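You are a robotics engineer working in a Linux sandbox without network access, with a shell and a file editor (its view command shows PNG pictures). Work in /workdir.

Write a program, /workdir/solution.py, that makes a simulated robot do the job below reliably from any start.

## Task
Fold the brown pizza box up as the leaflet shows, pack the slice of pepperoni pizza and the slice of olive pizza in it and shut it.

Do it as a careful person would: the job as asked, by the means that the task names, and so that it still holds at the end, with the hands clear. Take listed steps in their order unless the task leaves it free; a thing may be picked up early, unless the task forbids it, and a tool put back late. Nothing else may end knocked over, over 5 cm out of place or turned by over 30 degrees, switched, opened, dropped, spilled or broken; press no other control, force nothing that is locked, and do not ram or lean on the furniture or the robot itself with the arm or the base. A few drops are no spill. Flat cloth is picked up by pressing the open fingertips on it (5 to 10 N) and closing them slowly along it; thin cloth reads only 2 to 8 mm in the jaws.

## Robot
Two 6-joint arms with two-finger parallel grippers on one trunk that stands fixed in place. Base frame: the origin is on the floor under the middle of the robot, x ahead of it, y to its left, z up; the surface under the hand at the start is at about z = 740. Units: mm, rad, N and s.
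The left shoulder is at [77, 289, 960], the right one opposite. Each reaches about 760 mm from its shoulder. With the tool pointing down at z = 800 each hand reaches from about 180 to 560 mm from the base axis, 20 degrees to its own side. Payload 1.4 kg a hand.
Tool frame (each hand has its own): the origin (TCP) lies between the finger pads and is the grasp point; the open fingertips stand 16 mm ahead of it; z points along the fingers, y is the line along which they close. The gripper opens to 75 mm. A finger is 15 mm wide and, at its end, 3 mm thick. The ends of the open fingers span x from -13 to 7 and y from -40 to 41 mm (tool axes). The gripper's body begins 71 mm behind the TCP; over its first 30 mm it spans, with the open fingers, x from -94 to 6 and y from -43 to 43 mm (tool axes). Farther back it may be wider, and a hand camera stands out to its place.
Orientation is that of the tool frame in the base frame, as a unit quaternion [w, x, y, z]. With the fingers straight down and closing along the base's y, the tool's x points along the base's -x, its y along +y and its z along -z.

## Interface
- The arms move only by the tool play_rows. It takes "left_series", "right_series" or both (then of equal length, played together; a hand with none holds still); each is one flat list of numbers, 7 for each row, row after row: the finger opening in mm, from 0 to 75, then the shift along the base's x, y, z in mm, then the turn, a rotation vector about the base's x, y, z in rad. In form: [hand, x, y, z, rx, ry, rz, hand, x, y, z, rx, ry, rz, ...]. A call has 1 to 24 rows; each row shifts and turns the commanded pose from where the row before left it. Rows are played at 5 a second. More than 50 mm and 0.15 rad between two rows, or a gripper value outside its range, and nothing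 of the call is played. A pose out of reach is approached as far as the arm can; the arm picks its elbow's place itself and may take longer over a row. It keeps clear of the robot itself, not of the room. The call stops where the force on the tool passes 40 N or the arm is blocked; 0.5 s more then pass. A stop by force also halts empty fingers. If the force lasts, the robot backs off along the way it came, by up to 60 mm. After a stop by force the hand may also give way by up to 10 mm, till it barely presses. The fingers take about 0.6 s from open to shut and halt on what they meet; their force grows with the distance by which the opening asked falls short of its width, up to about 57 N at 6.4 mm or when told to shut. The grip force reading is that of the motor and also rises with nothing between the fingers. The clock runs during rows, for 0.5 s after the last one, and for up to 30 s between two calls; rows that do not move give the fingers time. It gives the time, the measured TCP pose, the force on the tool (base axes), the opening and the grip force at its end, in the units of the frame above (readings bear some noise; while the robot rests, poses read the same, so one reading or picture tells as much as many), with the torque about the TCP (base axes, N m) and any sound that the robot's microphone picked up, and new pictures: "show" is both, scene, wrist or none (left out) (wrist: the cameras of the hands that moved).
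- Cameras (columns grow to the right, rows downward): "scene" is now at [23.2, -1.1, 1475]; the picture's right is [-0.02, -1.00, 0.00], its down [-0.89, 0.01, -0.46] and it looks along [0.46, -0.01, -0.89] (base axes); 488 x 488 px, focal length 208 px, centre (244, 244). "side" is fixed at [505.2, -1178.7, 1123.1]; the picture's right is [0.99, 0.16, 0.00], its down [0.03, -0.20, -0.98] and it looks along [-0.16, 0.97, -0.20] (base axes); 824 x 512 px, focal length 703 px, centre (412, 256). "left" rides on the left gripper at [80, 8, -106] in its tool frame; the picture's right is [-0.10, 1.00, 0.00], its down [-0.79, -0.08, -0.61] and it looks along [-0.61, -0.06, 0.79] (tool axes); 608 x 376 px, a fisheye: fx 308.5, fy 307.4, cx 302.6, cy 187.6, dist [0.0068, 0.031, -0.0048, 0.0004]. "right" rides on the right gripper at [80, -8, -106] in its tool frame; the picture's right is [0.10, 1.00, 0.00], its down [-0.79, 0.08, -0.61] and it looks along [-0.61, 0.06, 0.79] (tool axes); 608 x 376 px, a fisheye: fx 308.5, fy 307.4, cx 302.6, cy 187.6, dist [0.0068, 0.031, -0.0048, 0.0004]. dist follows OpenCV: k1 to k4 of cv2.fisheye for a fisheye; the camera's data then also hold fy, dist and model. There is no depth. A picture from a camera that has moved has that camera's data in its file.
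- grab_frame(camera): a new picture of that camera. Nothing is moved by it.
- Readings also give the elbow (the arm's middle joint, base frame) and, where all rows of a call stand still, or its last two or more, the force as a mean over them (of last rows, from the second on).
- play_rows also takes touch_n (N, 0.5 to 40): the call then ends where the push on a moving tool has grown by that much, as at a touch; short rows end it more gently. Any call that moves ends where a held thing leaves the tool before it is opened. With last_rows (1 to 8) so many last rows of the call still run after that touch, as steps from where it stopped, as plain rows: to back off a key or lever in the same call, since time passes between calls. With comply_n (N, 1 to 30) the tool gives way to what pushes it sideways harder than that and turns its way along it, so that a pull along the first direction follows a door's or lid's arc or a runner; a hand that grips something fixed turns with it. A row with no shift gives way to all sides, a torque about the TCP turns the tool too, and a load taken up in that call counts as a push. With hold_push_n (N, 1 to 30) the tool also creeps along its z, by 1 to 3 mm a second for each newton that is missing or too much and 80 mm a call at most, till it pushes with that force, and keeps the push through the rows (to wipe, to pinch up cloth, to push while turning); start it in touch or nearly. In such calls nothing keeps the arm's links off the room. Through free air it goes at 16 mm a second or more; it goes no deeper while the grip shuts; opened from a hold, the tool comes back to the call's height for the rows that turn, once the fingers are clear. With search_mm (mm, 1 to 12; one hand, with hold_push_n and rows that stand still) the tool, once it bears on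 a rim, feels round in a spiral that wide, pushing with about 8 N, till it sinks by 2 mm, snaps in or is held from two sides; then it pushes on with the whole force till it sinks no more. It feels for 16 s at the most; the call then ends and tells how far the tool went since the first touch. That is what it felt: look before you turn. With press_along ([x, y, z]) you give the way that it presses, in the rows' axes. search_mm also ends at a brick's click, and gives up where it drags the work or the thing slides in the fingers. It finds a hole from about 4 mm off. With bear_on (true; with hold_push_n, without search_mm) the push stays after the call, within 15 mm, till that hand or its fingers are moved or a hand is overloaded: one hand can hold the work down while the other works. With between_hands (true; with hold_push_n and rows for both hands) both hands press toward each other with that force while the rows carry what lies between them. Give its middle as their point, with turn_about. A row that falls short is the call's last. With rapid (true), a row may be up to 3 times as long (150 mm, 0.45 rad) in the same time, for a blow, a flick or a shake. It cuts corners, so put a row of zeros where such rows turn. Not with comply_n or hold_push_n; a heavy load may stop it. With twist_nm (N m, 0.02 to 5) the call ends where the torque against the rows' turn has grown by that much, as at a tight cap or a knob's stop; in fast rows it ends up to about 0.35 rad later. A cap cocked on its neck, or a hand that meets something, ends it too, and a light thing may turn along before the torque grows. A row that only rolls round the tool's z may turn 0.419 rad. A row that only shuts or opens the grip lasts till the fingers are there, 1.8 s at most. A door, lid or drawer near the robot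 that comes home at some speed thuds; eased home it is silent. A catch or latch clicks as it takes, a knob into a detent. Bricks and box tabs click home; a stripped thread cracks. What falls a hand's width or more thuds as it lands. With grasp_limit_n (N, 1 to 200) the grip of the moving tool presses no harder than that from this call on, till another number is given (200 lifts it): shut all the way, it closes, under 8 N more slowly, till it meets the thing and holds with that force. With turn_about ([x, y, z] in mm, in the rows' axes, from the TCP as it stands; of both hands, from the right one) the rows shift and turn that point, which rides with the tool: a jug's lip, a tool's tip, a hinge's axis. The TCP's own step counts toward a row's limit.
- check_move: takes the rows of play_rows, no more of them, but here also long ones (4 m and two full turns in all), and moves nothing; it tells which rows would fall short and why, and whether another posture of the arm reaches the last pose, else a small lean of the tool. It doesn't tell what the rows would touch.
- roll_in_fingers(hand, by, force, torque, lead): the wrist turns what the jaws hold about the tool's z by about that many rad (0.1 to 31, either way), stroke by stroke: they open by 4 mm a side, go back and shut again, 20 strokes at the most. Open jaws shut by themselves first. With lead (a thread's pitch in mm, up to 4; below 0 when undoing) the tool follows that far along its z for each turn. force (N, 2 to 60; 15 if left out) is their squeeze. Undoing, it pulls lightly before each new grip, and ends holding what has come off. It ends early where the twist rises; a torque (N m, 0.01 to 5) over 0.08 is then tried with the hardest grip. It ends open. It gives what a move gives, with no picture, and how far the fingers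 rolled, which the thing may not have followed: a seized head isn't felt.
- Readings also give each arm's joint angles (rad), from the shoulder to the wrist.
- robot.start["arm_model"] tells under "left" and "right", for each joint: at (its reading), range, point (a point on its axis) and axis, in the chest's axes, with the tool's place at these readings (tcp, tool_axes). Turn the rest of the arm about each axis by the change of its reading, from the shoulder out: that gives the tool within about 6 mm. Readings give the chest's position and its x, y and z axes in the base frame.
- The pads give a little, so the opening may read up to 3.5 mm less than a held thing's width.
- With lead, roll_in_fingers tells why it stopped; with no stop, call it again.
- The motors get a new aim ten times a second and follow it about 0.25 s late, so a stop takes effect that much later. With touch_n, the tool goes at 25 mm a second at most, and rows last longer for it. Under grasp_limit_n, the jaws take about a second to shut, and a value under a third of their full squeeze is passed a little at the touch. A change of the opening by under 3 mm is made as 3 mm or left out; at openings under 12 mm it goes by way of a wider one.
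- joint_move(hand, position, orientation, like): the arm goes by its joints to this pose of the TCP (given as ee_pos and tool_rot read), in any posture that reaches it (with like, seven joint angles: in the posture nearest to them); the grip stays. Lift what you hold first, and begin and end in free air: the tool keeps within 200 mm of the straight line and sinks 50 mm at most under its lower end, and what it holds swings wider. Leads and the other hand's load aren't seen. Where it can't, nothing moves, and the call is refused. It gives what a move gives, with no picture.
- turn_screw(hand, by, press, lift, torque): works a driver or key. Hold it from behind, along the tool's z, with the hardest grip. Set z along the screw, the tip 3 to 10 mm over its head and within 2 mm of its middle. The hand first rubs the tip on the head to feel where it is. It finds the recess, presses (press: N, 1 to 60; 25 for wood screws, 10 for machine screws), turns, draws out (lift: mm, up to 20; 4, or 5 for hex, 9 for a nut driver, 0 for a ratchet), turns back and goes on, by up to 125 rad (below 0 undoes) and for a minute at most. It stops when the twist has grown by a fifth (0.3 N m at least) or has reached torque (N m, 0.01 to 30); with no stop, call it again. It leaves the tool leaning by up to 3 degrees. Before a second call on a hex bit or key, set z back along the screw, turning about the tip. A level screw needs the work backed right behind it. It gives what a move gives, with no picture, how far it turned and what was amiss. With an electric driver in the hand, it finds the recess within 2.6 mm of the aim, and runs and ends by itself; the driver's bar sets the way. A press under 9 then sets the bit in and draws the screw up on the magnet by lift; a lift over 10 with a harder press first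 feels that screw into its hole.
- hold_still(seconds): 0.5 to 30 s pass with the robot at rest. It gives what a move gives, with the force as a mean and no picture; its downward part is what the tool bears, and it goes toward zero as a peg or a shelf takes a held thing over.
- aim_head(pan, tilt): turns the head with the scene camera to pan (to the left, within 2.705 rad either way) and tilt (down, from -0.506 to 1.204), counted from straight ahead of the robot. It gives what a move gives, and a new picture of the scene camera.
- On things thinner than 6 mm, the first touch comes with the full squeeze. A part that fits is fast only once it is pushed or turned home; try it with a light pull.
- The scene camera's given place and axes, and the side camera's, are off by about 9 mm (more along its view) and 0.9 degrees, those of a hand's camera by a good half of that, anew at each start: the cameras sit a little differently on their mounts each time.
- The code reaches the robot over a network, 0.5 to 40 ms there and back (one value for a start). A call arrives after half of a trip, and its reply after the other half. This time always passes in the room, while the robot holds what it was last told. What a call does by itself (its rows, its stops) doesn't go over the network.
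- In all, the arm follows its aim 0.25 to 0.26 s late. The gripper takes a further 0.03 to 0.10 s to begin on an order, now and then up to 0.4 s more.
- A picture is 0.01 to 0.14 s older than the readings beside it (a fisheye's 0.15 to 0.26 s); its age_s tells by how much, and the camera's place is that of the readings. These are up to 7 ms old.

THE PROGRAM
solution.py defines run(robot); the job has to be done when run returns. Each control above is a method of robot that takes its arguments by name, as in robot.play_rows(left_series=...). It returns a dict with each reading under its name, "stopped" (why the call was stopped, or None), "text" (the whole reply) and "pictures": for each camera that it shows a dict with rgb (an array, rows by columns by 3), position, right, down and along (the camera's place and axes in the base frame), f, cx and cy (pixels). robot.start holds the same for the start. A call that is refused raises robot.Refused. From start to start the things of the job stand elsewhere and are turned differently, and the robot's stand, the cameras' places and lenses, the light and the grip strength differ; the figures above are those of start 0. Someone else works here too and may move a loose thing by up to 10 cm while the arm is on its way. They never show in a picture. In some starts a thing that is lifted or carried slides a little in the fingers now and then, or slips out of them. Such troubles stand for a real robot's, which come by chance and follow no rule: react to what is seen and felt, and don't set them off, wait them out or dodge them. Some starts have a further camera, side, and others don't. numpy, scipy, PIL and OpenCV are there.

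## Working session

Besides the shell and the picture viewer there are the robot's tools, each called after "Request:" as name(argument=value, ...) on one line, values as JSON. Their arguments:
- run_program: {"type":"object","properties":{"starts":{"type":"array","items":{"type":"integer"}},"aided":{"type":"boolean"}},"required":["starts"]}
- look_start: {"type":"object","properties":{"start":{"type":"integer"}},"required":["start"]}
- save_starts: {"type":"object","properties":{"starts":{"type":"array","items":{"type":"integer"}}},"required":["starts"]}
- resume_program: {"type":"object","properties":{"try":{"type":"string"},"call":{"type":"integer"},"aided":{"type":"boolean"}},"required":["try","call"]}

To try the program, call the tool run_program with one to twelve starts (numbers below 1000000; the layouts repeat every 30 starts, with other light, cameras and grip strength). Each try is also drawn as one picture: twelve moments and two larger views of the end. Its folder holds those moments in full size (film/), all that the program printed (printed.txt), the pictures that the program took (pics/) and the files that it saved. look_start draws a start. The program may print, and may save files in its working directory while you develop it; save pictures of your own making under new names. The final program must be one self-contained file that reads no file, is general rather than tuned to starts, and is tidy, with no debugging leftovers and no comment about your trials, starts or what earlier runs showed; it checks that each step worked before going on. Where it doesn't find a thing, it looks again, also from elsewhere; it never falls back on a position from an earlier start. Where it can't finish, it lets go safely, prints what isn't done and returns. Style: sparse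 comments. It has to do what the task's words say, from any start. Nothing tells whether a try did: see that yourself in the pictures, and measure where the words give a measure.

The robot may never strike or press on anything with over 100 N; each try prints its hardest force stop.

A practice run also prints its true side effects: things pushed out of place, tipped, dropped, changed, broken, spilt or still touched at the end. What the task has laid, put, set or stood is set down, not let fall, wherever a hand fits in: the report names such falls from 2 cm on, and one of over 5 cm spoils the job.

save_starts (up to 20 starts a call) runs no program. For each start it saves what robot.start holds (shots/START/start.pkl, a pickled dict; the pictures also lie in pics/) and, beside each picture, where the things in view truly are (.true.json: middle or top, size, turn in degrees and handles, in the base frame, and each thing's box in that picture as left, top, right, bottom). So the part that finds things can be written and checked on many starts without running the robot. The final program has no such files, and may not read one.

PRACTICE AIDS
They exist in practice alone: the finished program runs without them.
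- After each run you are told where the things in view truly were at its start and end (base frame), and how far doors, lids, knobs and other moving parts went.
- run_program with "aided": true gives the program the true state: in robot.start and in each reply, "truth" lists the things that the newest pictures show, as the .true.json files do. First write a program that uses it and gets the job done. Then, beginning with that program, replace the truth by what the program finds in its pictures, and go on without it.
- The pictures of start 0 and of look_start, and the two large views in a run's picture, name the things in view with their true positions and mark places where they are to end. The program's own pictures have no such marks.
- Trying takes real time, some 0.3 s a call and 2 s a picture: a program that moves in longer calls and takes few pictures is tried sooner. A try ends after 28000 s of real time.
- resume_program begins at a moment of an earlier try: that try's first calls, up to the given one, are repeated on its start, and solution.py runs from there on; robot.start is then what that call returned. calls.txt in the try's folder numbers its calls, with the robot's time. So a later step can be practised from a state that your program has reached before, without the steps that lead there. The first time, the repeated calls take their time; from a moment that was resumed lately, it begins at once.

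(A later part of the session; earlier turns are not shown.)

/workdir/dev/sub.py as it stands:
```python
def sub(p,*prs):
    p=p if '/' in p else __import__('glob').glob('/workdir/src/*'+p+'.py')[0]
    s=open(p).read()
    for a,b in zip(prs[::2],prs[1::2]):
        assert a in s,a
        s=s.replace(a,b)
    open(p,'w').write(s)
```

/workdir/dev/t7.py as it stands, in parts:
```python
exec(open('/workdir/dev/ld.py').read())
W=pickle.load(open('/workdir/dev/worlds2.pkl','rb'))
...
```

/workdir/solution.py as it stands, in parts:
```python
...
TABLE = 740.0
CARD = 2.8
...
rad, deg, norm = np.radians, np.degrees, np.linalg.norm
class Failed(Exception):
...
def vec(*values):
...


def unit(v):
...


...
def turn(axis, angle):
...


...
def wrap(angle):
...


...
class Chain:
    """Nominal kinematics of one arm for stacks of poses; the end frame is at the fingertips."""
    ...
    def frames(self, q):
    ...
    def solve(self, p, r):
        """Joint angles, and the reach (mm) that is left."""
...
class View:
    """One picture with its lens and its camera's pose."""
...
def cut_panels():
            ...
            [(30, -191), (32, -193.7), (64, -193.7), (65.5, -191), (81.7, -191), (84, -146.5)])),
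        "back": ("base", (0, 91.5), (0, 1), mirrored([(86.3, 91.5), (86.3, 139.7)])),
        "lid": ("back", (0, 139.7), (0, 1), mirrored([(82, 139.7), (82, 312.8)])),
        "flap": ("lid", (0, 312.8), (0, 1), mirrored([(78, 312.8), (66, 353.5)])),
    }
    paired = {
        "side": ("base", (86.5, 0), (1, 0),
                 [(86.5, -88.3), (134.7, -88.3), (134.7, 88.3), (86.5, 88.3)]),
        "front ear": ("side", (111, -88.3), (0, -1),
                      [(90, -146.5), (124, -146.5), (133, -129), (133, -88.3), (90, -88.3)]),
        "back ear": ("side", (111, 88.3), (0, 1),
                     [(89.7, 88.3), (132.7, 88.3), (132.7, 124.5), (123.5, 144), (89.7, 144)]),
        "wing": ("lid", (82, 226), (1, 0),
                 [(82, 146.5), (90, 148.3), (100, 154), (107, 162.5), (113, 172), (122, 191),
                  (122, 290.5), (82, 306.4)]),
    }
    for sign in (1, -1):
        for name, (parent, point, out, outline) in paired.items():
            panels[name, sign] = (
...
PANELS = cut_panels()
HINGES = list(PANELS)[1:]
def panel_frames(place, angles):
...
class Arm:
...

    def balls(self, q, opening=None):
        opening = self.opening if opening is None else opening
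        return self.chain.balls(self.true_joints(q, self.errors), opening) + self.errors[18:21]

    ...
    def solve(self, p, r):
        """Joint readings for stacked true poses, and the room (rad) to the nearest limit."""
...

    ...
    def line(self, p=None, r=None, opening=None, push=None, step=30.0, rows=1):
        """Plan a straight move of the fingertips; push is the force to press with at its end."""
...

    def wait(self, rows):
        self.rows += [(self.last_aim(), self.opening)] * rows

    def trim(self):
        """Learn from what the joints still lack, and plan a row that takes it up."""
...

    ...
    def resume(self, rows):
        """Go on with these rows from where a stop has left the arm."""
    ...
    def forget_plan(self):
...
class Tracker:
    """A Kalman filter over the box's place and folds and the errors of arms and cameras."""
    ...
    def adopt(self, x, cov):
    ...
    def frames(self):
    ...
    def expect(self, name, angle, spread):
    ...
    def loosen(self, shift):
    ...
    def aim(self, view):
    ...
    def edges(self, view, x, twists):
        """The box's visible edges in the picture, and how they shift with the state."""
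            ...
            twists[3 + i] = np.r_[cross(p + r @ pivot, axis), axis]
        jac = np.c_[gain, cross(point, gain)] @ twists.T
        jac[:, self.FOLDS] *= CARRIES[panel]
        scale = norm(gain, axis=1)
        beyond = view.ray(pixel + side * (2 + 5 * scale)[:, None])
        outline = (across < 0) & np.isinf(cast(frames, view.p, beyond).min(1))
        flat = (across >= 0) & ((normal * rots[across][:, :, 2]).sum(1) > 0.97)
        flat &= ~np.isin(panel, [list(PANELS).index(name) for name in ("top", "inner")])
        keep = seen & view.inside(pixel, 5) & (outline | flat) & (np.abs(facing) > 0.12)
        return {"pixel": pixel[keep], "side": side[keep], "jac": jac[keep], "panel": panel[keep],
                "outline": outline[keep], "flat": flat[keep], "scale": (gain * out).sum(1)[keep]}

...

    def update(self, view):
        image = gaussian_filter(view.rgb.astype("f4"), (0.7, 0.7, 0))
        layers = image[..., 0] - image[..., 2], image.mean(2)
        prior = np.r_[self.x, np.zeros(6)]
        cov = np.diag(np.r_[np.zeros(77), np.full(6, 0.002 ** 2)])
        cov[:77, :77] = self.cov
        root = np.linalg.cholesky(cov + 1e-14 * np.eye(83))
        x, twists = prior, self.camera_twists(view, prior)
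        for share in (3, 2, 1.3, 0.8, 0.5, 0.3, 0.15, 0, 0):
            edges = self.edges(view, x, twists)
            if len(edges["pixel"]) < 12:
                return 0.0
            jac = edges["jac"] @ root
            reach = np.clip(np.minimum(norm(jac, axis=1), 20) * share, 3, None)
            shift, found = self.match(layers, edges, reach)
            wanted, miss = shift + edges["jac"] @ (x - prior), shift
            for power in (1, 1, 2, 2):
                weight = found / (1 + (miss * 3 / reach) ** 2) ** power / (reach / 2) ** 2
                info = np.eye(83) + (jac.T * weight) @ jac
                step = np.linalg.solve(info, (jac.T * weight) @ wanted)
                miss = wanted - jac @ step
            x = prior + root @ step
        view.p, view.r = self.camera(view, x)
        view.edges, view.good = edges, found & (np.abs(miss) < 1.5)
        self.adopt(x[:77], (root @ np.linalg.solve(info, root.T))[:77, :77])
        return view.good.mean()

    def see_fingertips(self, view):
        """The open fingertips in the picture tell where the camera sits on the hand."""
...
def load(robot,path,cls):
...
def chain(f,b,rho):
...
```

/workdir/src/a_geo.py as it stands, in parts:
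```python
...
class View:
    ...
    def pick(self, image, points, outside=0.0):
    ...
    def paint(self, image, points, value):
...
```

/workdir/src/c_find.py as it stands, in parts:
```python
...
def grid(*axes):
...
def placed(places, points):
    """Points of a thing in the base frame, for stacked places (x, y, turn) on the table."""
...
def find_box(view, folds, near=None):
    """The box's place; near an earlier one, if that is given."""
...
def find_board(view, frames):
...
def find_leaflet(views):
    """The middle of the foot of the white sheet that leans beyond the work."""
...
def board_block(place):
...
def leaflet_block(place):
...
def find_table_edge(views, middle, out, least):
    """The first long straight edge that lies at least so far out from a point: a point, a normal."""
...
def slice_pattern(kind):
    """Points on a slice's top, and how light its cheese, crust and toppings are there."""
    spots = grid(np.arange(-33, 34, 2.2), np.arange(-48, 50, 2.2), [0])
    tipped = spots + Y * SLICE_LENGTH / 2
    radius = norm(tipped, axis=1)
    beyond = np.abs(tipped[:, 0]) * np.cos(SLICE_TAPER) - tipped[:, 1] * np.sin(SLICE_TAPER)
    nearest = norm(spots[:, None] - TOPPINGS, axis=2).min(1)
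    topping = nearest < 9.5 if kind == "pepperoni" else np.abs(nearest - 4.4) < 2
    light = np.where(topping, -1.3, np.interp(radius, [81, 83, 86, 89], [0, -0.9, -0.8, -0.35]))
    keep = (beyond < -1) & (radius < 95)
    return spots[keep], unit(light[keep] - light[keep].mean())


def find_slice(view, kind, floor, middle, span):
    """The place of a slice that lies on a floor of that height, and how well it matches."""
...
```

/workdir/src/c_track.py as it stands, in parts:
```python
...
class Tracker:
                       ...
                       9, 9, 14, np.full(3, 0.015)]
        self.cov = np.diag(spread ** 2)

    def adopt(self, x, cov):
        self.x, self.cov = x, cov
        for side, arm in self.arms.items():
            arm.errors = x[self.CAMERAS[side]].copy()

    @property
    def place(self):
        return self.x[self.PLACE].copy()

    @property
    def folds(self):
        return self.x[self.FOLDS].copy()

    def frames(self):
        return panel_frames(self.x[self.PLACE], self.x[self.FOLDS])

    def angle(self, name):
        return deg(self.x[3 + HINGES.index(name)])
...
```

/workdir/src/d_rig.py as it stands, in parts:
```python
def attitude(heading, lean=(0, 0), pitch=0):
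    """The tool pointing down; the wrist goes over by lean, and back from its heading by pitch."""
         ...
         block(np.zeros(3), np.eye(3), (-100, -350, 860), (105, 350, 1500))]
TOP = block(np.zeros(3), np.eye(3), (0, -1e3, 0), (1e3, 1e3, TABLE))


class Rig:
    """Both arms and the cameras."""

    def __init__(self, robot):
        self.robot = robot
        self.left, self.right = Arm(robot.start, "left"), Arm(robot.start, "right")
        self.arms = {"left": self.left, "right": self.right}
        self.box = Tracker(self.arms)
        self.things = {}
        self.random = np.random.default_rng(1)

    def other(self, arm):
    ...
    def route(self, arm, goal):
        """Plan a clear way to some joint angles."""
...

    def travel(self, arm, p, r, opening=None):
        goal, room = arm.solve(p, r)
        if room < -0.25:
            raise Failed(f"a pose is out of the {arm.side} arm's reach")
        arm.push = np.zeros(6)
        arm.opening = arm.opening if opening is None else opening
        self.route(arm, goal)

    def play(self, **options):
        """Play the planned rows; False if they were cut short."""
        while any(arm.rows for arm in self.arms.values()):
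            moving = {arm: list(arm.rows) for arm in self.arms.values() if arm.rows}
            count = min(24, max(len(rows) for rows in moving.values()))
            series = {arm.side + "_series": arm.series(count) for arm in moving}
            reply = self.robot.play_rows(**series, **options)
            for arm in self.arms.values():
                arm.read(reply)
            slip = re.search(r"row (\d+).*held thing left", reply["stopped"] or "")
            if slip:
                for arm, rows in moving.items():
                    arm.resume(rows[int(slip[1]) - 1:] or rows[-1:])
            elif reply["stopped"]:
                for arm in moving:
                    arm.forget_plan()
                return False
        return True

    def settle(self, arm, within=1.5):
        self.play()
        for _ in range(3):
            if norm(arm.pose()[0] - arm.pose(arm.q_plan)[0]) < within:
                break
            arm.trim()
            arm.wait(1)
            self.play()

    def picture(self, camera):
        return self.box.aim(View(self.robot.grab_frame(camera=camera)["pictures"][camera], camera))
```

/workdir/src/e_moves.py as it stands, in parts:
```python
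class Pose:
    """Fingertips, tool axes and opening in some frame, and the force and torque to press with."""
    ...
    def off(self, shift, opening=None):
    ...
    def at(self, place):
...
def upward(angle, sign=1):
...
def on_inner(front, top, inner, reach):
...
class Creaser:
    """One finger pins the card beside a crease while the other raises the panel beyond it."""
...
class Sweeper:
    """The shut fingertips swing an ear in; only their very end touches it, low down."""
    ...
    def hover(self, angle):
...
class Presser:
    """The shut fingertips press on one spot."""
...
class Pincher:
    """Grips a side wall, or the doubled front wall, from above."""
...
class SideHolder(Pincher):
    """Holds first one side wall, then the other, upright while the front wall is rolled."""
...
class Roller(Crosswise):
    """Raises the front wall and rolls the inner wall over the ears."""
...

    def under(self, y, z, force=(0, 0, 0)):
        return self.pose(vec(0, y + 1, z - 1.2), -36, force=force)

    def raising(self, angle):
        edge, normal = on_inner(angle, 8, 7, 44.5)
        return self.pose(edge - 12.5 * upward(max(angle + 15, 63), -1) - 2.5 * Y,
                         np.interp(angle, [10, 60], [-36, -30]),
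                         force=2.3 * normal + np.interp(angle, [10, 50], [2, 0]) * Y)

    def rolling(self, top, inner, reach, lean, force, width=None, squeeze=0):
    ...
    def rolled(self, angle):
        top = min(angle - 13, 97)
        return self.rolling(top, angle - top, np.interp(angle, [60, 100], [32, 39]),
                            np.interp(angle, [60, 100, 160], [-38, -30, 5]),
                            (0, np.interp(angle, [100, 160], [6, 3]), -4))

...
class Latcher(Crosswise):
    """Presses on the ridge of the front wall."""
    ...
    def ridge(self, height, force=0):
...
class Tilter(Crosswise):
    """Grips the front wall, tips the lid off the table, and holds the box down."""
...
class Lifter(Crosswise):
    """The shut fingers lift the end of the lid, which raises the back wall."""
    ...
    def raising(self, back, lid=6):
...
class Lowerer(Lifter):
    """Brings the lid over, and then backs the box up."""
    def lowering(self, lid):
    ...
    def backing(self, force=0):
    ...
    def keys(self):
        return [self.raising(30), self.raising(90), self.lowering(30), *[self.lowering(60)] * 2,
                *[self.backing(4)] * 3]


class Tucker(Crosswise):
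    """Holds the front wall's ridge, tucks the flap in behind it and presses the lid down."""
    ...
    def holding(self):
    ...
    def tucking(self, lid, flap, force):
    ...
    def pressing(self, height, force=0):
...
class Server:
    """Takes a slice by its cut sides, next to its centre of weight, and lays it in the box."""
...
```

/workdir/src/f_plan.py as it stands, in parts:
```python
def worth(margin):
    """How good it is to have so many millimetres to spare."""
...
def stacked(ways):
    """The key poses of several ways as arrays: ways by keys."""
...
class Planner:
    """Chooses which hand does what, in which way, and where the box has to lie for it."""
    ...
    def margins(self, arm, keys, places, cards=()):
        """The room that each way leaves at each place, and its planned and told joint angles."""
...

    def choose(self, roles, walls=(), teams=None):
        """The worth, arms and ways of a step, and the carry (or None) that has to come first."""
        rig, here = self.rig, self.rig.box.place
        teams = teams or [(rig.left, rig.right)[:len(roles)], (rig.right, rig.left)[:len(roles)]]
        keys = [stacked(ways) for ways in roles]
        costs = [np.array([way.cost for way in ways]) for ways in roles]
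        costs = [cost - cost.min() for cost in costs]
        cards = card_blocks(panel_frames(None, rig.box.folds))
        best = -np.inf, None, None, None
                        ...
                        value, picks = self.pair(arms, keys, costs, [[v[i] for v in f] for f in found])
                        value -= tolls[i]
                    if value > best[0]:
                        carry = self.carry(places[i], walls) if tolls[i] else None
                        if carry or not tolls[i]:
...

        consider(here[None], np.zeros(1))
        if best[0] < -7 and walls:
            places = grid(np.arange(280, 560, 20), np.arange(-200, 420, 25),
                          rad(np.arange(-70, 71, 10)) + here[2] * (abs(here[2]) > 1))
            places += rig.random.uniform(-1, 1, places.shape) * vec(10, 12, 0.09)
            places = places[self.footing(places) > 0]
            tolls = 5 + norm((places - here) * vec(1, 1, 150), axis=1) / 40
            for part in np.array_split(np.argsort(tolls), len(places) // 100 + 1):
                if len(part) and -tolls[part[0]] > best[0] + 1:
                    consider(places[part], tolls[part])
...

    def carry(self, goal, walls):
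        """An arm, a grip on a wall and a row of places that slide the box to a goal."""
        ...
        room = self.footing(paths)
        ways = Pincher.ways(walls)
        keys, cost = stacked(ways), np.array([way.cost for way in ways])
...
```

```bash
cd /workdir && cat >> src/e_moves.py <<'E'


class Raker:
    """The parted fingertips draw a far slice nearer; x points from the shoulder to the slice."""

    def __init__(self, beyond, pull, pitch):
        self.beyond, self.pull, self.pitch, self.cost = beyond, pull, pitch, pitch / 4

    def pose(self, share, height):
        return Pose(self.beyond * X + share * self.pull + height * Z, attitude(0, pitch=self.pitch), 24)

    def keys(self):
        return [self.pose(0, 70), self.pose(0, 17), self.pose(1, 17), self.pose(1, 70)]


class Dragger:
    """The open fingertips press on the flat blank and slide it."""

    def __init__(self, spot, heading, pitch):
        self.spot, self.r, self.cost = spot, attitude(heading, pitch=pitch), pitch / 8

    @classmethod
    def ways(cls):
        return [cls(vec(*spot, 0), *way) for spot in grid((-35, 0, 35), (-35, 35))
                for way in grid(range(0, 360, 45), (0, 15, 30))]

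    def pose(self, height, force=(0, 0, 0)):
        return Pose(self.spot + height * Z, self.r, 75, force)

    def keys(self):
        return [self.pose(72), self.pose(2, -8 * Z)]


class Viewer:
    """The hand's camera looks down at a spot."""

    def __init__(self, spot, heading, lean, distance):
        r = attitude(heading, lean)
        self.pose, self.cost = Pose(spot - distance * r[:, 2], r, 75), norm(lean) / 8 + distance / 40

    @classmethod
    def ways(cls, spot, distances=(110, 160)):
        return [cls(spot, heading, lean, distance) for heading in range(0, 360, 30)
                for lean in Presser.LEANS for distance in distances]

    def keys(self):
        return [self.pose]
E
python3 - <<'E'
import sys;sys.path.insert(0,'/workdir/dev')
from sub import sub
sub('moves','[-38, -30, 5]','[-38, -30, -1]','(0, np.interp(angle, [100, 160], [6, 3]), -4))','vec(0, 6, -4) + np.interp(angle, [100, 160], [0, 1]) * vec(0, -3, 2))',
'''        return self.pose(vec(0, y + 1, z - 1.2), -36, force=force)
''','''        return self.pose(vec(0, y - self.tab, z), -36, force=force)
''','''    def under(self, y, z, force=(0, 0, 0)):''','''    @property
    def tab(self):
        return 2.7 * (abs(self.offset) > 30)

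    def under(self, y, z, force=(0, 0, 0)):''','on_inner(angle, 8, 7, 44.5)','on_inner(angle, 8, 7, 44.5 + self.tab)',
'''        return [self.raising(30), self.raising(90), self.lowering(30), *[self.lowering(60)] * 2,
                *[self.backing(4)] * 3]''','''        return [self.raising(22).off(45 * upward(55)), self.raising(90), self.lowering(30),
                *[self.lowering(60)] * 2, *[self.backing(4)] * 3]''')
sub('plan','''        if best[0] < -7 and walls:
            places = grid(np.arange(280, 560, 20), np.arange(-200, 420, 25),
                          rad(np.arange(-70, 71, 10)) + here[2] * (abs(here[2]) > 1))
            places += rig.random.uniform(-1, 1, places.shape) * vec(10, 12, 0.09)
''','''        if best[0] < enough and walls is not None:
            turns = rad(np.arange(-60, 61, 10)) + here[2] * (abs(here[2]) > 1) if walls else [here[2]]
            places = grid(np.arange(280, 560, 20), np.arange(-200, 420, 25), turns)
            places += rig.random.uniform(-1, 1, places.shape) * vec(10, 12, 0.09 * bool(walls))
''','def choose(self, roles, walls=(), teams=None):','def choose(self, roles, walls=None, enough=-7, teams=None):',
'''axis=1) / 40
            for part in np.array_split(np.argsort(tolls), len(places) // 100 + 1):
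                if len(part) and -tolls[part[0]] > best[0] + 1:''','''axis=1) / 40
            for part in np.array_split(np.argsort(tolls), len(places) // 60 + 1):
                if len(part) and enough / 2 - tolls[part[0]] > best[0]:''',
'ways = Pincher.ways(walls)','ways = Pincher.ways(walls) if walls else Dragger.ways()',
'''    def carry(self, goal, walls):''','''    def rate(self, arm, ways, place):
        """The worth of each way at one place, and its joint angles."""
        margin, q, _ = self.margins(arm, stacked(ways), place[None])
        return worth(margin[0]) - [way.cost for way in ways], q[0]

    def carry(self, goal, walls):''')
s=open('/workdir/src/d_rig.py').read()
i=s.index('    def travel(');s=s[:i]+'''    def play(self, **options):
        while any(arm.rows for arm in self.arms.values()):
            moving = {arm: list(arm.rows) for arm in self.arms.values() if arm.rows}
            count = min(24, max(len(rows) for rows in moving.values()))
            series = {arm.side + "_series": arm.series(count) for arm in moving}
            reply = self.read(self.robot.play_rows(**series, **options))
            loose = re.search(r"row (\\d+) \\((\\w+).*held thing left", reply["stopped"] or "")
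            if loose:
                for arm, rows in moving.items():
                    arm.resume(rows[int(loose[1]) - 1:] or rows[-1:])
            elif reply["stopped"] or any("out of reach" in key for key in reply):
                for arm in moving:
                    arm.forget_plan()
                raise Failed(reply["stopped"] or "an arm fell short")

    def read(self, reply):
        for arm in self.arms.values():
            arm.read(reply)
        self.clicks += str(reply.get("heard")).count("click")
        return reply

    def settle(self, arm, within=1.5):
        self.play()
        for _ in range(3):
            if norm(arm.lag()) < within:
                break
            arm.trim()
            arm.wait(1)
            self.play()

    def insist(self, *arms):
        """Push a little harder where the card holds the fingers back."""
        self.play()
        for _ in range(2):
            if max(norm(arm.lag()) for arm in arms) < 3:
                break
            for arm in arms:
                force = np.clip(arm.push[:3] + arm.lag() * vec(0.17, 0.17, 0.35), -7, 7)
                arm.line(push=np.r_[force, arm.push[3:]])
                arm.wait(1)
            self.play()

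    def move(self, arm, pose, place=None, **pace):
        pose = pose.at(self.box.place if place is None else place)
        arm.line(pose.p, pose.r, pose.opening, pose.push, **pace)

    def visit(self, arm, pose, place=None):
        pose = pose.at(self.box.place if place is None else place)
        goal, room = arm.solve(pose.p, pose.r)
        if room < -0.25:
            raise Failed(f"a pose is out of the {arm.side} arm's reach")
        arm.push, arm.opening = np.zeros(6), pose.opening
        self.route(arm, goal)
        self.play()

    def park(self, arm):
        if np.abs(arm.q_plan - PARKED).max() > 0.02:
            arm.push = np.zeros(6)
            self.route(arm, PARKED)
            self.play()

    def picture(self, camera):
        """A new picture, in which the robot's own parts are marked."""
        view = self.box.aim(View(self.robot.grab_frame(camera=camera)["pictures"][camera], camera))
        around = unit(grid(*[(-1, 0, 1)] * 3))
        for arm in self.arms.values():
            p, r = arm.pose()
            for side in (1, -1):
                view.paint(view.free, p + (FINGER + arm.width / 2 * Y) * vec(1, side, 1) @ r.T, 0)
            view.paint(view.free, p + grid((8, -45, -96), (-68, 0, 68), (-68, -90)) @ r.T, 0)
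            if arm.side != camera:
                balls = arm.balls(arm.q)[:, None] + around * (Chain.RADII[:, None, None] + 4)
                upper = arm.chain.frames(arm.q)[2][1:3, None] + 48 * around
                for part in (balls[8:13], balls[12:15], balls[[12, 15, 16, 17]], balls[17:], upper):
                    view.paint(view.free, part.reshape(-1, 3), 0)
        return view
'''
s=s.replace('''

class Rig:''','''PARKED = vec(-0.7, 0.05, 1.75, 1.34, 1.57, -0.7)
FINGER = np.vstack([grid((8, -8), (-2, 5), [2]), grid((8, -52), (-2, 24), [-48]),
                    grid((8, -94), (-2, 36), [-68])])


class Rig:''').replace('(1e3, 1e3, TABLE))\nPARKED','(1e3, 1e3, TABLE))\nPARKED').replace('self.things = {}','self.things, self.edge, self.clicks = {}, (np.zeros(3), -X), 0').replace(r' \((\w+).*held',r'.*held')
open('/workdir/src/d_rig.py','w').write(s)
sub('arm','''    def balls(self, q, opening=None):''','''    def lag(self):
        return self.pose(self.q_plan)[0] - self.pose()[0]

    def balls(self, q, opening=None):''','''    def wait(self, rows):''','''    def shift(self, by, **options):
        self.line(self.pose(self.q_plan)[0] + by, **options)

    def withdraw(self, distance, opening=None):
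        """Stop pressing, open, and draw the fingers back along themselves."""
        self.line(push=np.zeros(3), rows=2)
        if opening is not None:
            self.line(opening=opening, rows=3)
            self.wait(1)
        self.shift(-distance * self.pose(self.q_plan)[1][:, 2], step=15)

    def wait(self, rows):''')
sub('track','''    def update(self, view):
        image = gaussian_filter(view.rgb.astype("f4"), (0.7, 0.7, 0))
''','''    def update(self, view, hint=None):
        image = view.smooth
''','''        for share in (3, 2, 1.3, 0.8, 0.5, 0.3, 0.15, 0, 0):''','''        for share in (3, 2, 1.3, 0.8, 0.5, 0.3, 0.15, 0, 0) if hint is None else (3, 0.8, 0.5, 0.3, 0.15, 0, 0):''',
'''            wanted, miss = shift''','''            if share == 3 and hint is not None:
                shift, found, reach = edges["jac"][:, :3] @ (hint - x[:3]), found | True, reach * 0 + 20
            wanted, miss = shift''','''(x - prior), shift
''','''(x - prior), shift * (share < 3 or hint is None)
''','''(np.abs(facing) > 0.12)
''','''(np.abs(facing) > 0.12)
        keep &= view.pick(view.free, point) > 0
''')
E
cat > src/g_job.py <<'E'
KINDS = "pepperoni", "olive"


class Job(Rig):
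    """The steps of the job; each looks first, acts, and tells whether it has worked."""

    def __init__(self, robot):
        super().__init__(robot)
        self.planner = Planner(self)
        self.walls, self.slices, self.berths, self.board = [], {}, {}, None

    def look(self, arm, *hinges):
        arm.wait(2)
        self.play()
        return self.track(self.picture(arm.side), hinges)

    def track(self, view, hinges=()):
        return self.box.update(view) > 0.5

    def viewpoint(self, arm, spot, place=None, unlike=(), distances=(110, 160)):
        """Bring a hand's camera over a spot, in a posture near the present one or unlike some."""
        ways = Viewer.ways(spot, distances)
        marks, q = self.planner.rate(arm, ways, self.box.place if place is None else place)
        marks += np.minimum(self.room(arm, q[:, 0]), 0) * 3
        if len(unlike):
            marks += 12 * np.min([norm((q[:, 0] - old) * vec(1, 1, 1, 1, 2, 0.6), axis=1)
                                  for old in unlike], 0)
        else:
            marks -= 3 * norm(q[:, 0] - arm.q, axis=1)
        if marks.max() < -60:
            raise Failed(f"the {arm.side} camera can't get near")
        self.visit(arm, ways[marks.argmax()].pose, place)
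        arm.wait(2)
        self.play()

    def inspect(self, arm, spot, *hinges):
        tried = []
        for _ in range(3):
            self.viewpoint(arm, spot, unlike=tried)
            if self.track(self.picture(arm.side), hinges):
                return
            tried.append(arm.q)
        raise Failed("the box can't be made out")

    def survey(self):
        for arm in self.arms.values():
            arm.opening = 75
            self.park(arm)
        scene = self.picture("scene")
        self.box.x[:3], mark = find_box(scene, self.box.folds)
        self.box.x[2] = wrap(self.box.x[2])
        self.box.update(scene)
        self.note_surroundings([scene])
        views = []
        for arm in sorted(self.arms.values(), key=lambda arm: -arm.sign * self.box.place[1]):
            tried = []
            spots = sorted(grid([0], (-110, -30, 50, 130, 210), [0]),
                           key=lambda spot: norm(placed(self.box.place, spot[None]) - arm.chain.foot))
            for spot in (spots[0], spots[3], spots[1], spots[2], spots[0], spots[1]):
                self.viewpoint(arm, spot, unlike=tried, distances=(90, 140) if tried else (190,))
                view = self.picture(arm.side)
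                self.box.see_fingertips(view)
                hint = None if tried else find_box(self.box.aim(view), self.box.folds, self.box.place)[0]
                self.box.update(view, hint)
                tried.append(arm.q)
                views.append(view)
            self.park(arm)
        self.note_surroundings([self.box.aim(scene), *views])
        return True

    def note_surroundings(self, views):
        middle = vec(*self.box.place[:2], TABLE)
        self.board, _ = find_board(views[0], self.box.frames())
        leaflet, _ = find_leaflet(views)
        self.things.update(board=board_block(self.board), leaflet=leaflet_block(leaflet))
        nearest = min((p + PANELS[name][3] @ r.T)[:, 0].min() for name, (p, r) in self.box.frames().items())
        self.edge = find_table_edge(views, middle, -X, middle[0] - nearest - 10)

    def prepare(self, *roles, enough=-7, teams=None):
        """Choose the hands and ways for a step, and first slide the box to where they reach."""
        for _ in range(4):
            _, arms, ways, carry = self.planner.choose(roles, self.walls, enough, teams)
            if not arms:
                break
            if not carry:
                self.park(self.other(arms[-1]))
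                return *arms, *ways
            self.carry(*carry)
            enough -= 8
        raise Failed("the hands find no room")

    def carry(self, arm, way, path):
        self.park(self.other(arm))
        if self.walls:
            self.pinch(arm, way, way.wall, 14)
            hold = way.pose(16)
        else:
            self.visit(arm, way.pose(72))
            self.move(arm, way.pose(12), step=12)
            self.move(arm, way.pose(2, -8 * Z), rows=4)
            ahead = unit(vec(*(path[-1] - path[0])[:2], 0)) @ turn(Z, path[0, 2])
            hold = way.pose(2, 2.5 * ahead - 8 * Z)
        for place in path[1:]:
            self.move(arm, hold, place, step=10)
        self.settle(arm, 3)
        self.box.x[:3] = path[-1]
        self.box.loosen(5 if self.walls else 20)
        arm.withdraw(62, max(arm.opening, 45))
        self.look(arm)

    def pinch(self, arm, way, wall, height):
        self.visit(arm, way.pose(72, 45, wall=wall, aside=6))
        self.look(arm)
        aside = 0 if wall == "front" else 24 * np.cos(rad(self.box.angle(wall)))
        self.move(arm, way.pose(66, 45, wall=wall, aside=aside))
        self.settle(arm, 2.5)
        self.move(arm, way.pose(height, 45, wall=wall, aside=aside / 2), step=10)
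        self.settle(arm)
        self.move(arm, way.pose(height, wall=wall), rows=5)
        arm.wait(3)
        self.play(grasp_limit_n=8)
        arm.wait(2)
        self.play(grasp_limit_n=30)
        self.box.loosen(2)
        self.box.expect(wall, 88, 3)

    def crease(self, hinge, length, top, enough):
        arm, way = self.prepare(Creaser.ways(hinge))
        self.visit(arm, way.pose(0, 75, 60, 75))
        for _ in range(6):
            self.look(arm, hinge)
            if self.box.angle(hinge) > enough:
                return True
            if self.planner.rate(arm, [way], self.box.place)[0][0] < -30 - way.cost:
                break
            reached = self.stroke(arm, way, length, self.box.angle(hinge), top)
            self.box.expect(hinge, 0.58 * (reached - 16), 12)
            self.box.loosen(4)
            self.move(arm, way.pose(0, 75, 60, 75), step=15)
        return False

    def stroke(self, arm, way, length, angle, top):
        """Roll the panel up by its gripped edge or, once it is steep, sweep it over."""
        def put(*where, rows=1, step=30, **forces):
            self.move(arm, way.pose(*where, **forces), rows=rows, step=step)

        out, up = length * upward(angle)[1:]
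        back, start, lean = min(70 - out, 44 if top < 160 else 48), 5.5 if angle < 4 else 1, 0
        put(start, 75, back, 62)
        put(start, 75, back, 16, step=10)
        self.settle(arm)
        put(start, 75, back, 7, step=6)
        put(start, 75, back, 5 if angle < 4 else 3, press=18, share=0, rows=3)
        width, reached = back + out, angle
        if angle < 30:
            for i, opening in enumerate(np.arange(72, width - 17, -3)):
                put(start * max(0.4, 1 - i / 11), max(opening, width - 2), back - min(i + 1, 2),
                    opening=opening, press=18, share=0, rows=1 + (opening < width + 4))
            self.play(grasp_limit_n=9)
            width, back = arm.width, np.clip(arm.width + 1 - out, back - 10, back + 5)
        elif angle < 45:
            put(0, width, back, press=23, rows=3)
            self.play(grasp_limit_n=9)
        if angle < 45:
            put(0, width, back, opening=width - 9, press=23, pull=2)
            arm.wait(3)
            while lean < 31 and reached < top:
                reached += 3
                _, x, z = back * Y + length * upward(reached)
                width = np.sqrt(x * x + z * z - up * up)
                lean = deg(np.arctan2(z, x) - np.arctan2(up, width))
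                put(-lean, width - 1, back, opening=width - 8, press=23, roll=min(270, lean * 15), pull=3)
            self.play(grasp_limit_n=16 if angle < 20 else 11)
        if reached - lean > 36:
            for reached in (*np.arange(reached + 8, top, 8), top):
                reach = min(0.62 * length, 0.545 * back / np.sin(rad(max(reached, 92) - 33)))
                _, x, z = back * Y + reach * upward(reached) - 2 * upward(reached + 90) - CARD / 2 * Z
                over = reached > 115
                lean = min(33, lean + 8, deg(np.arctan2(z, x)) if over else 33)
                width = max((np.hypot(x, z) - 2) * over, (back * Y + length * upward(reached)) @ upward(lean))
                put(-lean, min(width, 75), back, press=23, roll=np.interp(reached, [100, 160], [250, -60]), pull=3)
            arm.wait(2)
            self.play(grasp_limit_n=14)
            put(-25, back + 5, back, press=15, roll=100, rows=3)
            put(-12, 72, back, press=12, rows=3)
        arm.line(opening=75, rows=3)
        arm.withdraw(22)
        put(0, 75, back, 66, step=15)
        return reached

    def fold_ear(self, hinge):
        arm, holder, way, hold = self.prepare(Sweeper.ways(hinge, self.box.folds), Presser.ways(hinge),
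                                              enough=-16)
        side, corner = PANELS[hinge][0], PANELS[hinge][1] * vec(0.6, 1, 0) + 20 * Z
        self.visit(holder, hold.pose.off(60 * Z))
        self.move(holder, hold.pose.off(16 * Z), step=15)
        self.move(holder, hold.pose.off(0), step=6)
        self.move(holder, hold.pose, rows=3)
        self.play(grasp_limit_n=10)
        self.box.loosen(1.5)
        start = self.box.angle(hinge) - 12
        self.visit(arm, way.hover(start).off(15 * Z, 75))
        self.look(arm, side, hinge)
        way.frame = panel_frames(None, self.box.folds)[side]
        self.move(arm, way.hover(start), rows=4)
        self.move(arm, way.pose(start).off(6 * hinge[1] * X), step=10)
        self.settle(arm, 2.5)
        for angle in np.linspace(start, EAR_FOLD, 18):
            self.move(arm, way.pose(angle, np.interp(angle - start, [10, 26], [0, 1.4])))
        arm.wait(2)
        self.play()
        for angle in np.linspace(EAR_FOLD - 20, 80, 4):
            self.move(arm, way.pose(angle, 0))
        arm.shift(75 * Z)
        self.play()
        holder.withdraw(0)
        holder.shift(70 * Z)
        self.box.expect(hinge, 84, 10)
        self.box.expect(side, self.box.angle(side) - 4, 5)
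        self.box.loosen(2)
        self.park(holder)
        self.inspect(arm, corner, side, hinge)
        return self.box.angle(hinge) > 68

    def roll_front(self):
        arm, holder, way, hold = self.prepare(Roller.ways(), SideHolder.ways(), enough=-14)
        self.pinch(holder, hold, ("side", -1), 8)
        spin = turn(Z, self.box.place[2])
        self.inspect(arm, vec(0, -120, 0))
        holder.shift(20 * Z, push=0.5 * Z, step=6)
        self.settle(holder)
        self.visit(arm, way.under(-212, 55))
        for y, z in ((-203, 7), (-199, 4)):
            self.move(arm, way.under(y, z), step=8)
            self.settle(arm, 1)
        self.move(arm, way.under(-187, 5, Y), step=4)
        self.play()
        holder.shift(-24 * Z, push=spin @ vec(0, -1, -20), rows=8)
        self.move(arm, way.under(-185, 13, (0, 2.5, 2)), rows=8)
        for angle in range(10, 91, 5):
            self.move(arm, way.raising(angle))
        self.play()
        for hinge, angle in (("front", 89), ("top", 10), ("inner", 7), (("front ear", 1), 90), (("front ear", -1), 90)):
            self.box.expect(hinge, angle, 4)
        self.box.loosen(3)
        self.look(holder, "front")
        if self.box.angle("front") < 70:
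            raise Failed("the front wall stayed down")
        self.move(arm, way.rolling(10, 7, 33, -32, 3.5, 48), rows=8)
        holder.line(push=spin @ vec(0, -3, -20), rows=8)
        for top in (15, 25, 35, 45):
            self.move(arm, way.rolling(top, 13, 32, -38, 5, 48), rows=3)
        self.play(grasp_limit_n=25)
        self.move(arm, way.rolling(46, 16, 32, -38, (0, 0, -7)), rows=4)
        holder.line(push=-10 * Z, rows=4)
        self.play()
        holder.withdraw(65, 35)
        self.play()
        self.box.expect("top", 46, 6)
        self.box.expect("inner", 16, 4)
        self.box.loosen(2)
        self.pinch(holder, hold, ("side", 1), 8)
        holder.shift(-4 * Z, push=spin @ vec(0, -3, -20), rows=4)
        self.look(arm)
        for angle in range(70, 161, 10):
            self.move(arm, way.rolled(angle), rows=3)
            arm.wait(1)
        self.play(grasp_limit_n=25)
        for squeeze in (4, 8, 12, 20):
            self.move(arm, way.rolling(97, 65, 39, -1, (0, 1, -1), squeeze=squeeze), rows=2)
            arm.wait(3)
        self.play(grasp_limit_n=50)
        for limit in (20, 8, 5, 3, 1):
            arm.line(opening=0, push=-5 * Z, rows=2)
            arm.wait(4)
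            self.play(grasp_limit_n=limit)
        arm.withdraw(62, 35)
        self.play(grasp_limit_n=20)
        self.park(arm)
        holder.withdraw(65, 35)
        self.play()
        for hinge in ("front", ("side", 1), ("side", -1), ("front ear", 1), ("front ear", -1)):
            self.box.expect(hinge, 90, 1.5)
        for hinge in ("top", "inner"):
            self.box.expect(hinge, 90, 0.1)
        self.box.loosen(3)
        self.inspect(holder, vec(0, -40, 20), "front")
        return self.box.angle("front") > 82

    def latch(self):
        arm, way = self.prepare(Latcher.ways())
        self.visit(arm, way.ridge(35).off(0, 75))
        self.look(arm)
        self.move(arm, way.ridge(15), rows=4)
        self.settle(arm, 1)
        self.move(arm, way.ridge(1), step=5)
        self.move(arm, way.ridge(0, 22), rows=12)
        arm.wait(2)
        self.play()
        arm.withdraw(40)
        self.play()
        self.box.loosen(2)
        return self.clicks >= 2

    def raise_back(self):
        arm, holder, way, hold = self.prepare(Lifter.ways(), Tilter.ways(), enough=-10)
        self.visit(holder, hold.grip().off(55 * Z, 45))
        self.look(holder)
        self.move(holder, hold.grip().off(0, 45), step=10)
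        self.settle(holder)
        self.move(holder, hold.grip(), rows=5)
        holder.wait(3)
        self.play(grasp_limit_n=8)
        holder.wait(2)
        self.move(holder, hold.grip(9, 5), rows=5)
        self.play(grasp_limit_n=40)
        self.visit(arm, way.under(365, 50))
        self.move(arm, way.under(335, 8), step=8)
        self.settle(arm)
        self.move(arm, way.under(306, 8), step=6)
        self.play()
        self.move(holder, hold.grip(0, 15), rows=5)
        self.move(arm, way.under(300, 35), rows=5)
        for angle in range(15, 91, 5):
            self.move(arm, way.raising(angle))
        self.play()
        self.box.expect("back", 89, 4)
        self.box.expect("lid", 10, 4)
        self.box.loosen(2)
        self.look(holder)
        for angle in range(85, 21, -5):
            self.move(arm, way.raising(angle).off(0))
        arm.withdraw(45)
        self.play()
        holder.withdraw(50, 40)
        self.box.expect("back", 42, 10)
        self.box.expect("lid", 0, 4)
        self.park(arm)
        self.inspect(holder, vec(0, 40, 40), "back")
        return self.box.angle("back") > 25

    def hand_for(self, place):
        return min(self.arms.values(), key=lambda arm: norm(arm.chain.foot[:2] - place[:2]))

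    def find_slices(self):
        arm = self.hand_for(self.board)
        self.park(self.other(arm))
        self.viewpoint(arm, 20 * Z, self.board, distances=(160, 200))
        view = self.picture(arm.side)
        for kind in KINDS:
            if kind not in self.berths:
                place, mark = find_slice(view, kind, BOARD[2], self.board, 220)
                self.slices[kind] = place
        return True

    def pack(self):
        self.find_slices()
        arm, grips = self.hand_for(self.board), Server.ways()
        marks = {kind: self.planner.rate(arm, grips, place)[0] for kind, place in self.slices.items()
                 if kind not in self.berths}
        kind = max(marks, key=lambda kind: marks[kind].max())
        if marks[kind].max() < -9:
            self.rake(arm, kind)
            return False
        ways = []
        for berth in BERTHS:
            others = list(self.berths.values())
            if others and norm(others[0][:2] + berth[:2]) > 10:
                continue
            for grip, mark in zip(grips, marks[kind]):
                if mark > -14:
                    ways.append(Server(*grip.grip, berth))
                    ways[-1].cost = 5 * bool(others and others[0][2] == berth[2]) - mark
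        _, way = self.prepare(ways, enough=-10, teams=[(arm,)])
        self.visit(arm, way.pose(np.zeros(3), 85, 70), self.slices[kind])
        arm.wait(2)
        self.play()
        place, mark = find_slice(self.picture(arm.side), kind, BOARD[2], self.slices[kind], 120)
        self.move(arm, way.pose(np.zeros(3), 40, 70), place, step=15)
        self.settle(arm, 2)
        self.move(arm, way.pose(np.zeros(3), BOARD[2], 64), place, step=6)
        self.settle(arm, 1)
        arm.line(opening=54)
        arm.line(opening=0)
        arm.wait(8)
        self.play(grasp_limit_n=4)
        self.move(arm, way.pose(np.zeros(3), 85, 0), place, step=12)
        self.play()
        self.visit(arm, way.pose(way.berth, 85, 0))
        self.look(arm)
        self.move(arm, way.pose(way.berth, 60, 0), step=12)
        self.settle(arm, 2)
        self.move(arm, way.pose(way.berth, 12, 0), step=10)
        self.move(arm, way.pose(way.berth, CARD, 0), step=4)
        self.settle(arm, 1)
        arm.line(opening=arm.width + 12)
        arm.wait(4)
        self.play()
        self.move(arm, way.pose(way.berth, 85, arm.opening), step=12)
        self.berths[kind] = way.berth
        self.box.loosen(2)
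        self.look(arm)
        return len(self.berths) == len(KINDS)

    def rake(self, arm, kind):
        place = self.slices[kind]
        middle = placed(place, vec(0, 12, 0)[None])[0]
        away = middle - arm.chain.foot
        frame = vec(*middle[:2], np.arctan2(away[1], away[0]))
        spin = turn(Z, frame[2])
        rim = (placed(place, slice_pattern(kind)[0]) - middle) @ spin
        beyond = rim[np.abs(rim[:, 1]) < 20, 0].max() + 28
        pull = (vec(*self.board[:2], TABLE) - middle) @ spin - 30 * X
        ways = [Raker(beyond, pull, pitch) for pitch in range(15, 56, 5)]
        way = ways[self.planner.rate(arm, ways, frame)[0].argmax()]
        self.visit(arm, way.pose(0, 70), frame)
        self.move(arm, way.pose(0, 17), frame, step=8)
        self.settle(arm, 1)
        self.move(arm, way.pose(1, 17), frame, step=6)
        arm.shift(spin @ vec(8, 0, 8))
        arm.shift(50 * Z)
        self.play()

    def shut(self):
        arm, tucker, way, tuck = self.prepare(Lowerer.ways(), Tucker.ways(), enough=-10)
        self.inspect(tucker, vec(0, 0, 40), "back")
        self.visit(tucker, tuck.holding().off(45 * upward(50, -1)))
        self.move(tucker, tuck.holding().off(10 * upward(50, -1)), step=10)
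        self.settle(tucker, 1)
        self.move(tucker, tuck.holding().off(0), step=4)
        self.move(tucker, tuck.holding(), rows=4)
        self.play(grasp_limit_n=30)
        start = max(22, self.box.angle("back") - 20)
        self.visit(arm, way.raising(start).off(45 * upward(55)))
        for angle in np.linspace(start, 90, 15):
            self.move(arm, way.raising(angle), step=18)
        for angle in range(12, 61, 4):
            self.move(arm, way.lowering(angle))
        self.play()
        tucker.withdraw(0)
        self.move(tucker, tuck.holding().off(vec(0, -60, 4)), step=15)
        self.play()
        self.box.expect("back", 90.5, 0.5)
        self.box.expect("lid", 57, 4)
        self.box.loosen(3)
        self.visit(tucker, tuck.tucking(57, 55, 0).off(vec(0, -15, 40), 75))
        self.look(tucker, "lid", "flap")
        lid, flap = self.box.angle("lid"), self.box.angle("flap")
        self.move(tucker, tuck.tucking(lid, flap, 0).off(25 * Z), rows=3)
        self.move(tucker, tuck.tucking(lid, flap - 14, 0), step=8)
        self.settle(tucker)
        for step in ((lid, flap + 6, 0.5), (lid + 3, flap + 16, 1.3)):
            self.move(tucker, tuck.tucking(*step), rows=3)
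        self.play(grasp_limit_n=20)
        self.move(arm, way.lowering(60).off(vec(0, 25, 30)))
        self.move(arm, way.backing().off(vec(0, 15, 50)))
        self.move(arm, way.backing().off(8 * Y), step=12)
        self.settle(arm)
        self.move(arm, way.backing(), step=4)
        self.play()
        for lid, flap, force in ((64, 80, 2.5), (68, 92, 3.6), (72, 104, 4.5), (76, 104, 4.5), (79, 101, 4)):
            self.move(tucker, tuck.tucking(lid, flap, force), rows=3)
            self.move(arm, way.backing(force * np.sin(rad(lid + flap - 90))), rows=3)
            self.insist(arm, tucker)
        self.move(tucker, tuck.tucking(79, 101, 0).off(vec(0, -10, 3)), rows=3)
        self.move(arm, way.backing(), rows=3)
        self.move(tucker, tuck.pressing(55).off(-20 * Y, 34))
        self.move(tucker, tuck.pressing(50), rows=3)
        self.move(tucker, tuck.pressing(28), step=8)
        self.move(tucker, tuck.pressing(0, 3), step=5)
        self.insist(tucker)
        tucker.withdraw(50)
        self.move(arm, way.backing().off(20 * Y))
        arm.shift(50 * Z)
        self.play()
        for hinge in ("back", "lid", "flap"):
            self.box.expect(hinge, 90, 2)
        self.box.loosen(3)
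        self.park(arm)
        self.inspect(tucker, vec(0, -40, 50), "lid")
        return self.box.angle("back") + self.box.angle("lid") > 176

    def let_go(self):
        for arm in self.arms.values():
            arm.rows = []
        for arm in self.arms.values():
            if self.room(arm, arm.q) < -5:
                arm.withdraw(65, min(75, arm.width + 25))
                self.play(grasp_limit_n=20)

    def achieve(self, what, tries, step, *details):
        for _ in range(tries):
            try:
                if step(*details):
                    return
            except Failed:
                self.let_go()
        raise Failed(what)

    def make_room(self):
        self.prepare(Roller.ways(), SideHolder.ways(), enough=-11)
        return True

    def raise_side(self):
        sides = [hinge for hinge in (("side", 1), ("side", -1)) if hinge not in self.walls]
        hinge = max(sides, key=lambda side: self.planner.choose([Creaser.ways(side)])[0])
        if self.crease(hinge, 48.2, 142, 72):
            self.walls.append(hinge)
        return len(self.walls) == 2

    def steps(self):
        yield "find the things", 2, self.survey
        yield "raise the side walls", 6, self.raise_side
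        yield "make room for the front wall", 2, self.make_room
        for name in ("front ear", "back ear"):
            for sign in (1, -1):
                yield f"fold a {name} in", 4, self.fold_ear, (name, sign)
        yield "roll the front wall over", 3, self.roll_front
        yield "press its tabs home", 3, self.latch
        for sign in (1, -1):
            yield "raise a wing of the lid", 3, self.crease, ("wing", sign), 38, 180, 85
        yield "raise the flap", 3, self.crease, "flap", 39, 115, 48
        yield "raise the back wall", 3, self.raise_back
        yield "pack the slices", 8, self.pack
        yield "shut the lid", 4, self.shut
E
cat > dev/harness.py <<'E'
import pickle,time,os,builtins,traceback
np.set_printoptions(precision=1,suppress=True,linewidth=200)
def print(*a,**k):
    with open('log.txt','a') as f: builtins.print(*a,file=f)
TN={'front':'front wall','top':'wall top','inner':'inner wall','back':'back wall','lid':'lid','flap':'lid flap'}
for _s,_n in((1,'right'),(-1,'left')):
    TN.update({('side',_s):_n+' side',('front ear',_s):_n+' front ear',('back ear',_s):_n+' back ear',('wing',_s):_n+' lid wing'})
def short(n): return n if isinstance(n,str) else ''.join(w[0] for w in n[0].split())+('+' if n[1]>0 else '-')
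class Abort(Exception): pass
class Spy:
    KNOWN=('stopped','text','clock','truth','pictures','taken','chest','head pan','left_','right_','left joints allow','right joints allow','stops so far')
    def __init__(s,robot,n=0):
        s.r=robot;s.start=robot.start;s.Refused=robot.Refused;s.n=n;s.A={};s.job=None;s.note(robot.start)
    def note(s,r):
        s.clock=r.get('clock',0);s.last=r;s.T={t['name']:t for t in r.get('truth',[])}
        s.live={h:s.T['brown pizza box '+TN[h]]['now'] for h in HINGES if 'brown pizza box '+TN[h] in s.T}
        ch={h:v for h,v in s.live.items() if abs(v-s.A.get(h,0))>1.5};s.A.update(ch);return ch
    def place(s):
        b=s.T.get('brown pizza box')
        if not b: return None
        a=[(np.array(s.T['brown pizza box '+TN[h]]['pivot'][:2]),PANELS[h][1][:2]) for h in('front','back',('side',1),('side',-1)) if h in s.live]+[(np.array(b['centre'][:2]),np.zeros(2))]
        return least_squares(lambda x:np.r_[np.concatenate([x[:2]+turn(Z,x[2])[:2,:2]@q-p for p,q in a]),deg(x[2])-b['yaw']],[*b['centre'][:2],rad(b['yaw'])]).x
    def __getattr__(s,name):
        f=getattr(s.r,name)
        def g(**kw):
            try: r=f(**kw)
            except s.Refused as e:
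                print('! refused',name,e);raise
            s.n+=1;ch=s.note(r)
            if r.get('stopped'): print(f'! {s.n}',r['stopped'][:110])
            for k in r:
                if not k.startswith(s.KNOWN): print(f'! {s.n}',k,str(r[k])[:120])
            if name=='play_rows' and s.job:
                st=[x for x in traceback.extract_stack()[:-2] if x.name not in('settle','visit','look','viewpoint','insist')][-1];b=s.T.get('brown pizza box',{});B=turn(Z,s.job.box.x[2]);o=''
                for a in s.job.arms.values():
                    if a.side+'_series' in kw: o+=f" {a.side[0]}{np.round((a.pose()[0]-vec(*s.job.box.x[:2],741.4))@B)} lag{a.lag()@B} w{a.width} g{r.get(a.side+'_grip_force')} F{np.round(a.force@B)}"
                print(f'    {s.n} {st.name}:{st.lineno}{re.sub(r"  +"," ",o)} |',' '.join(f'{short(h)}={v:.0f}' for h,v in ch.items()),*map(int,b.get('centre',[])),b.get('yaw'),b.get('tilt'))
            if STRICT and ('held thing' not in (r.get('stopped') or 'held thing') or any('out of reach' in k for k in r)): raise Abort('stop')
            return r
        return g
class Dev(Job):
    offset=None
    def picture(s,camera):
        v=super().picture(camera);r=s.robot;os.makedirs('v',exist_ok=True);pic=dict(r.last['pictures'][camera]);cv2.imwrite(f'v/{r.n:04d}_{camera}.jpg',pic.pop('rgb')[...,::-1],[1,97,cv2.IMWRITE_JPEG_SAMPLING_FACTOR,0x111111])
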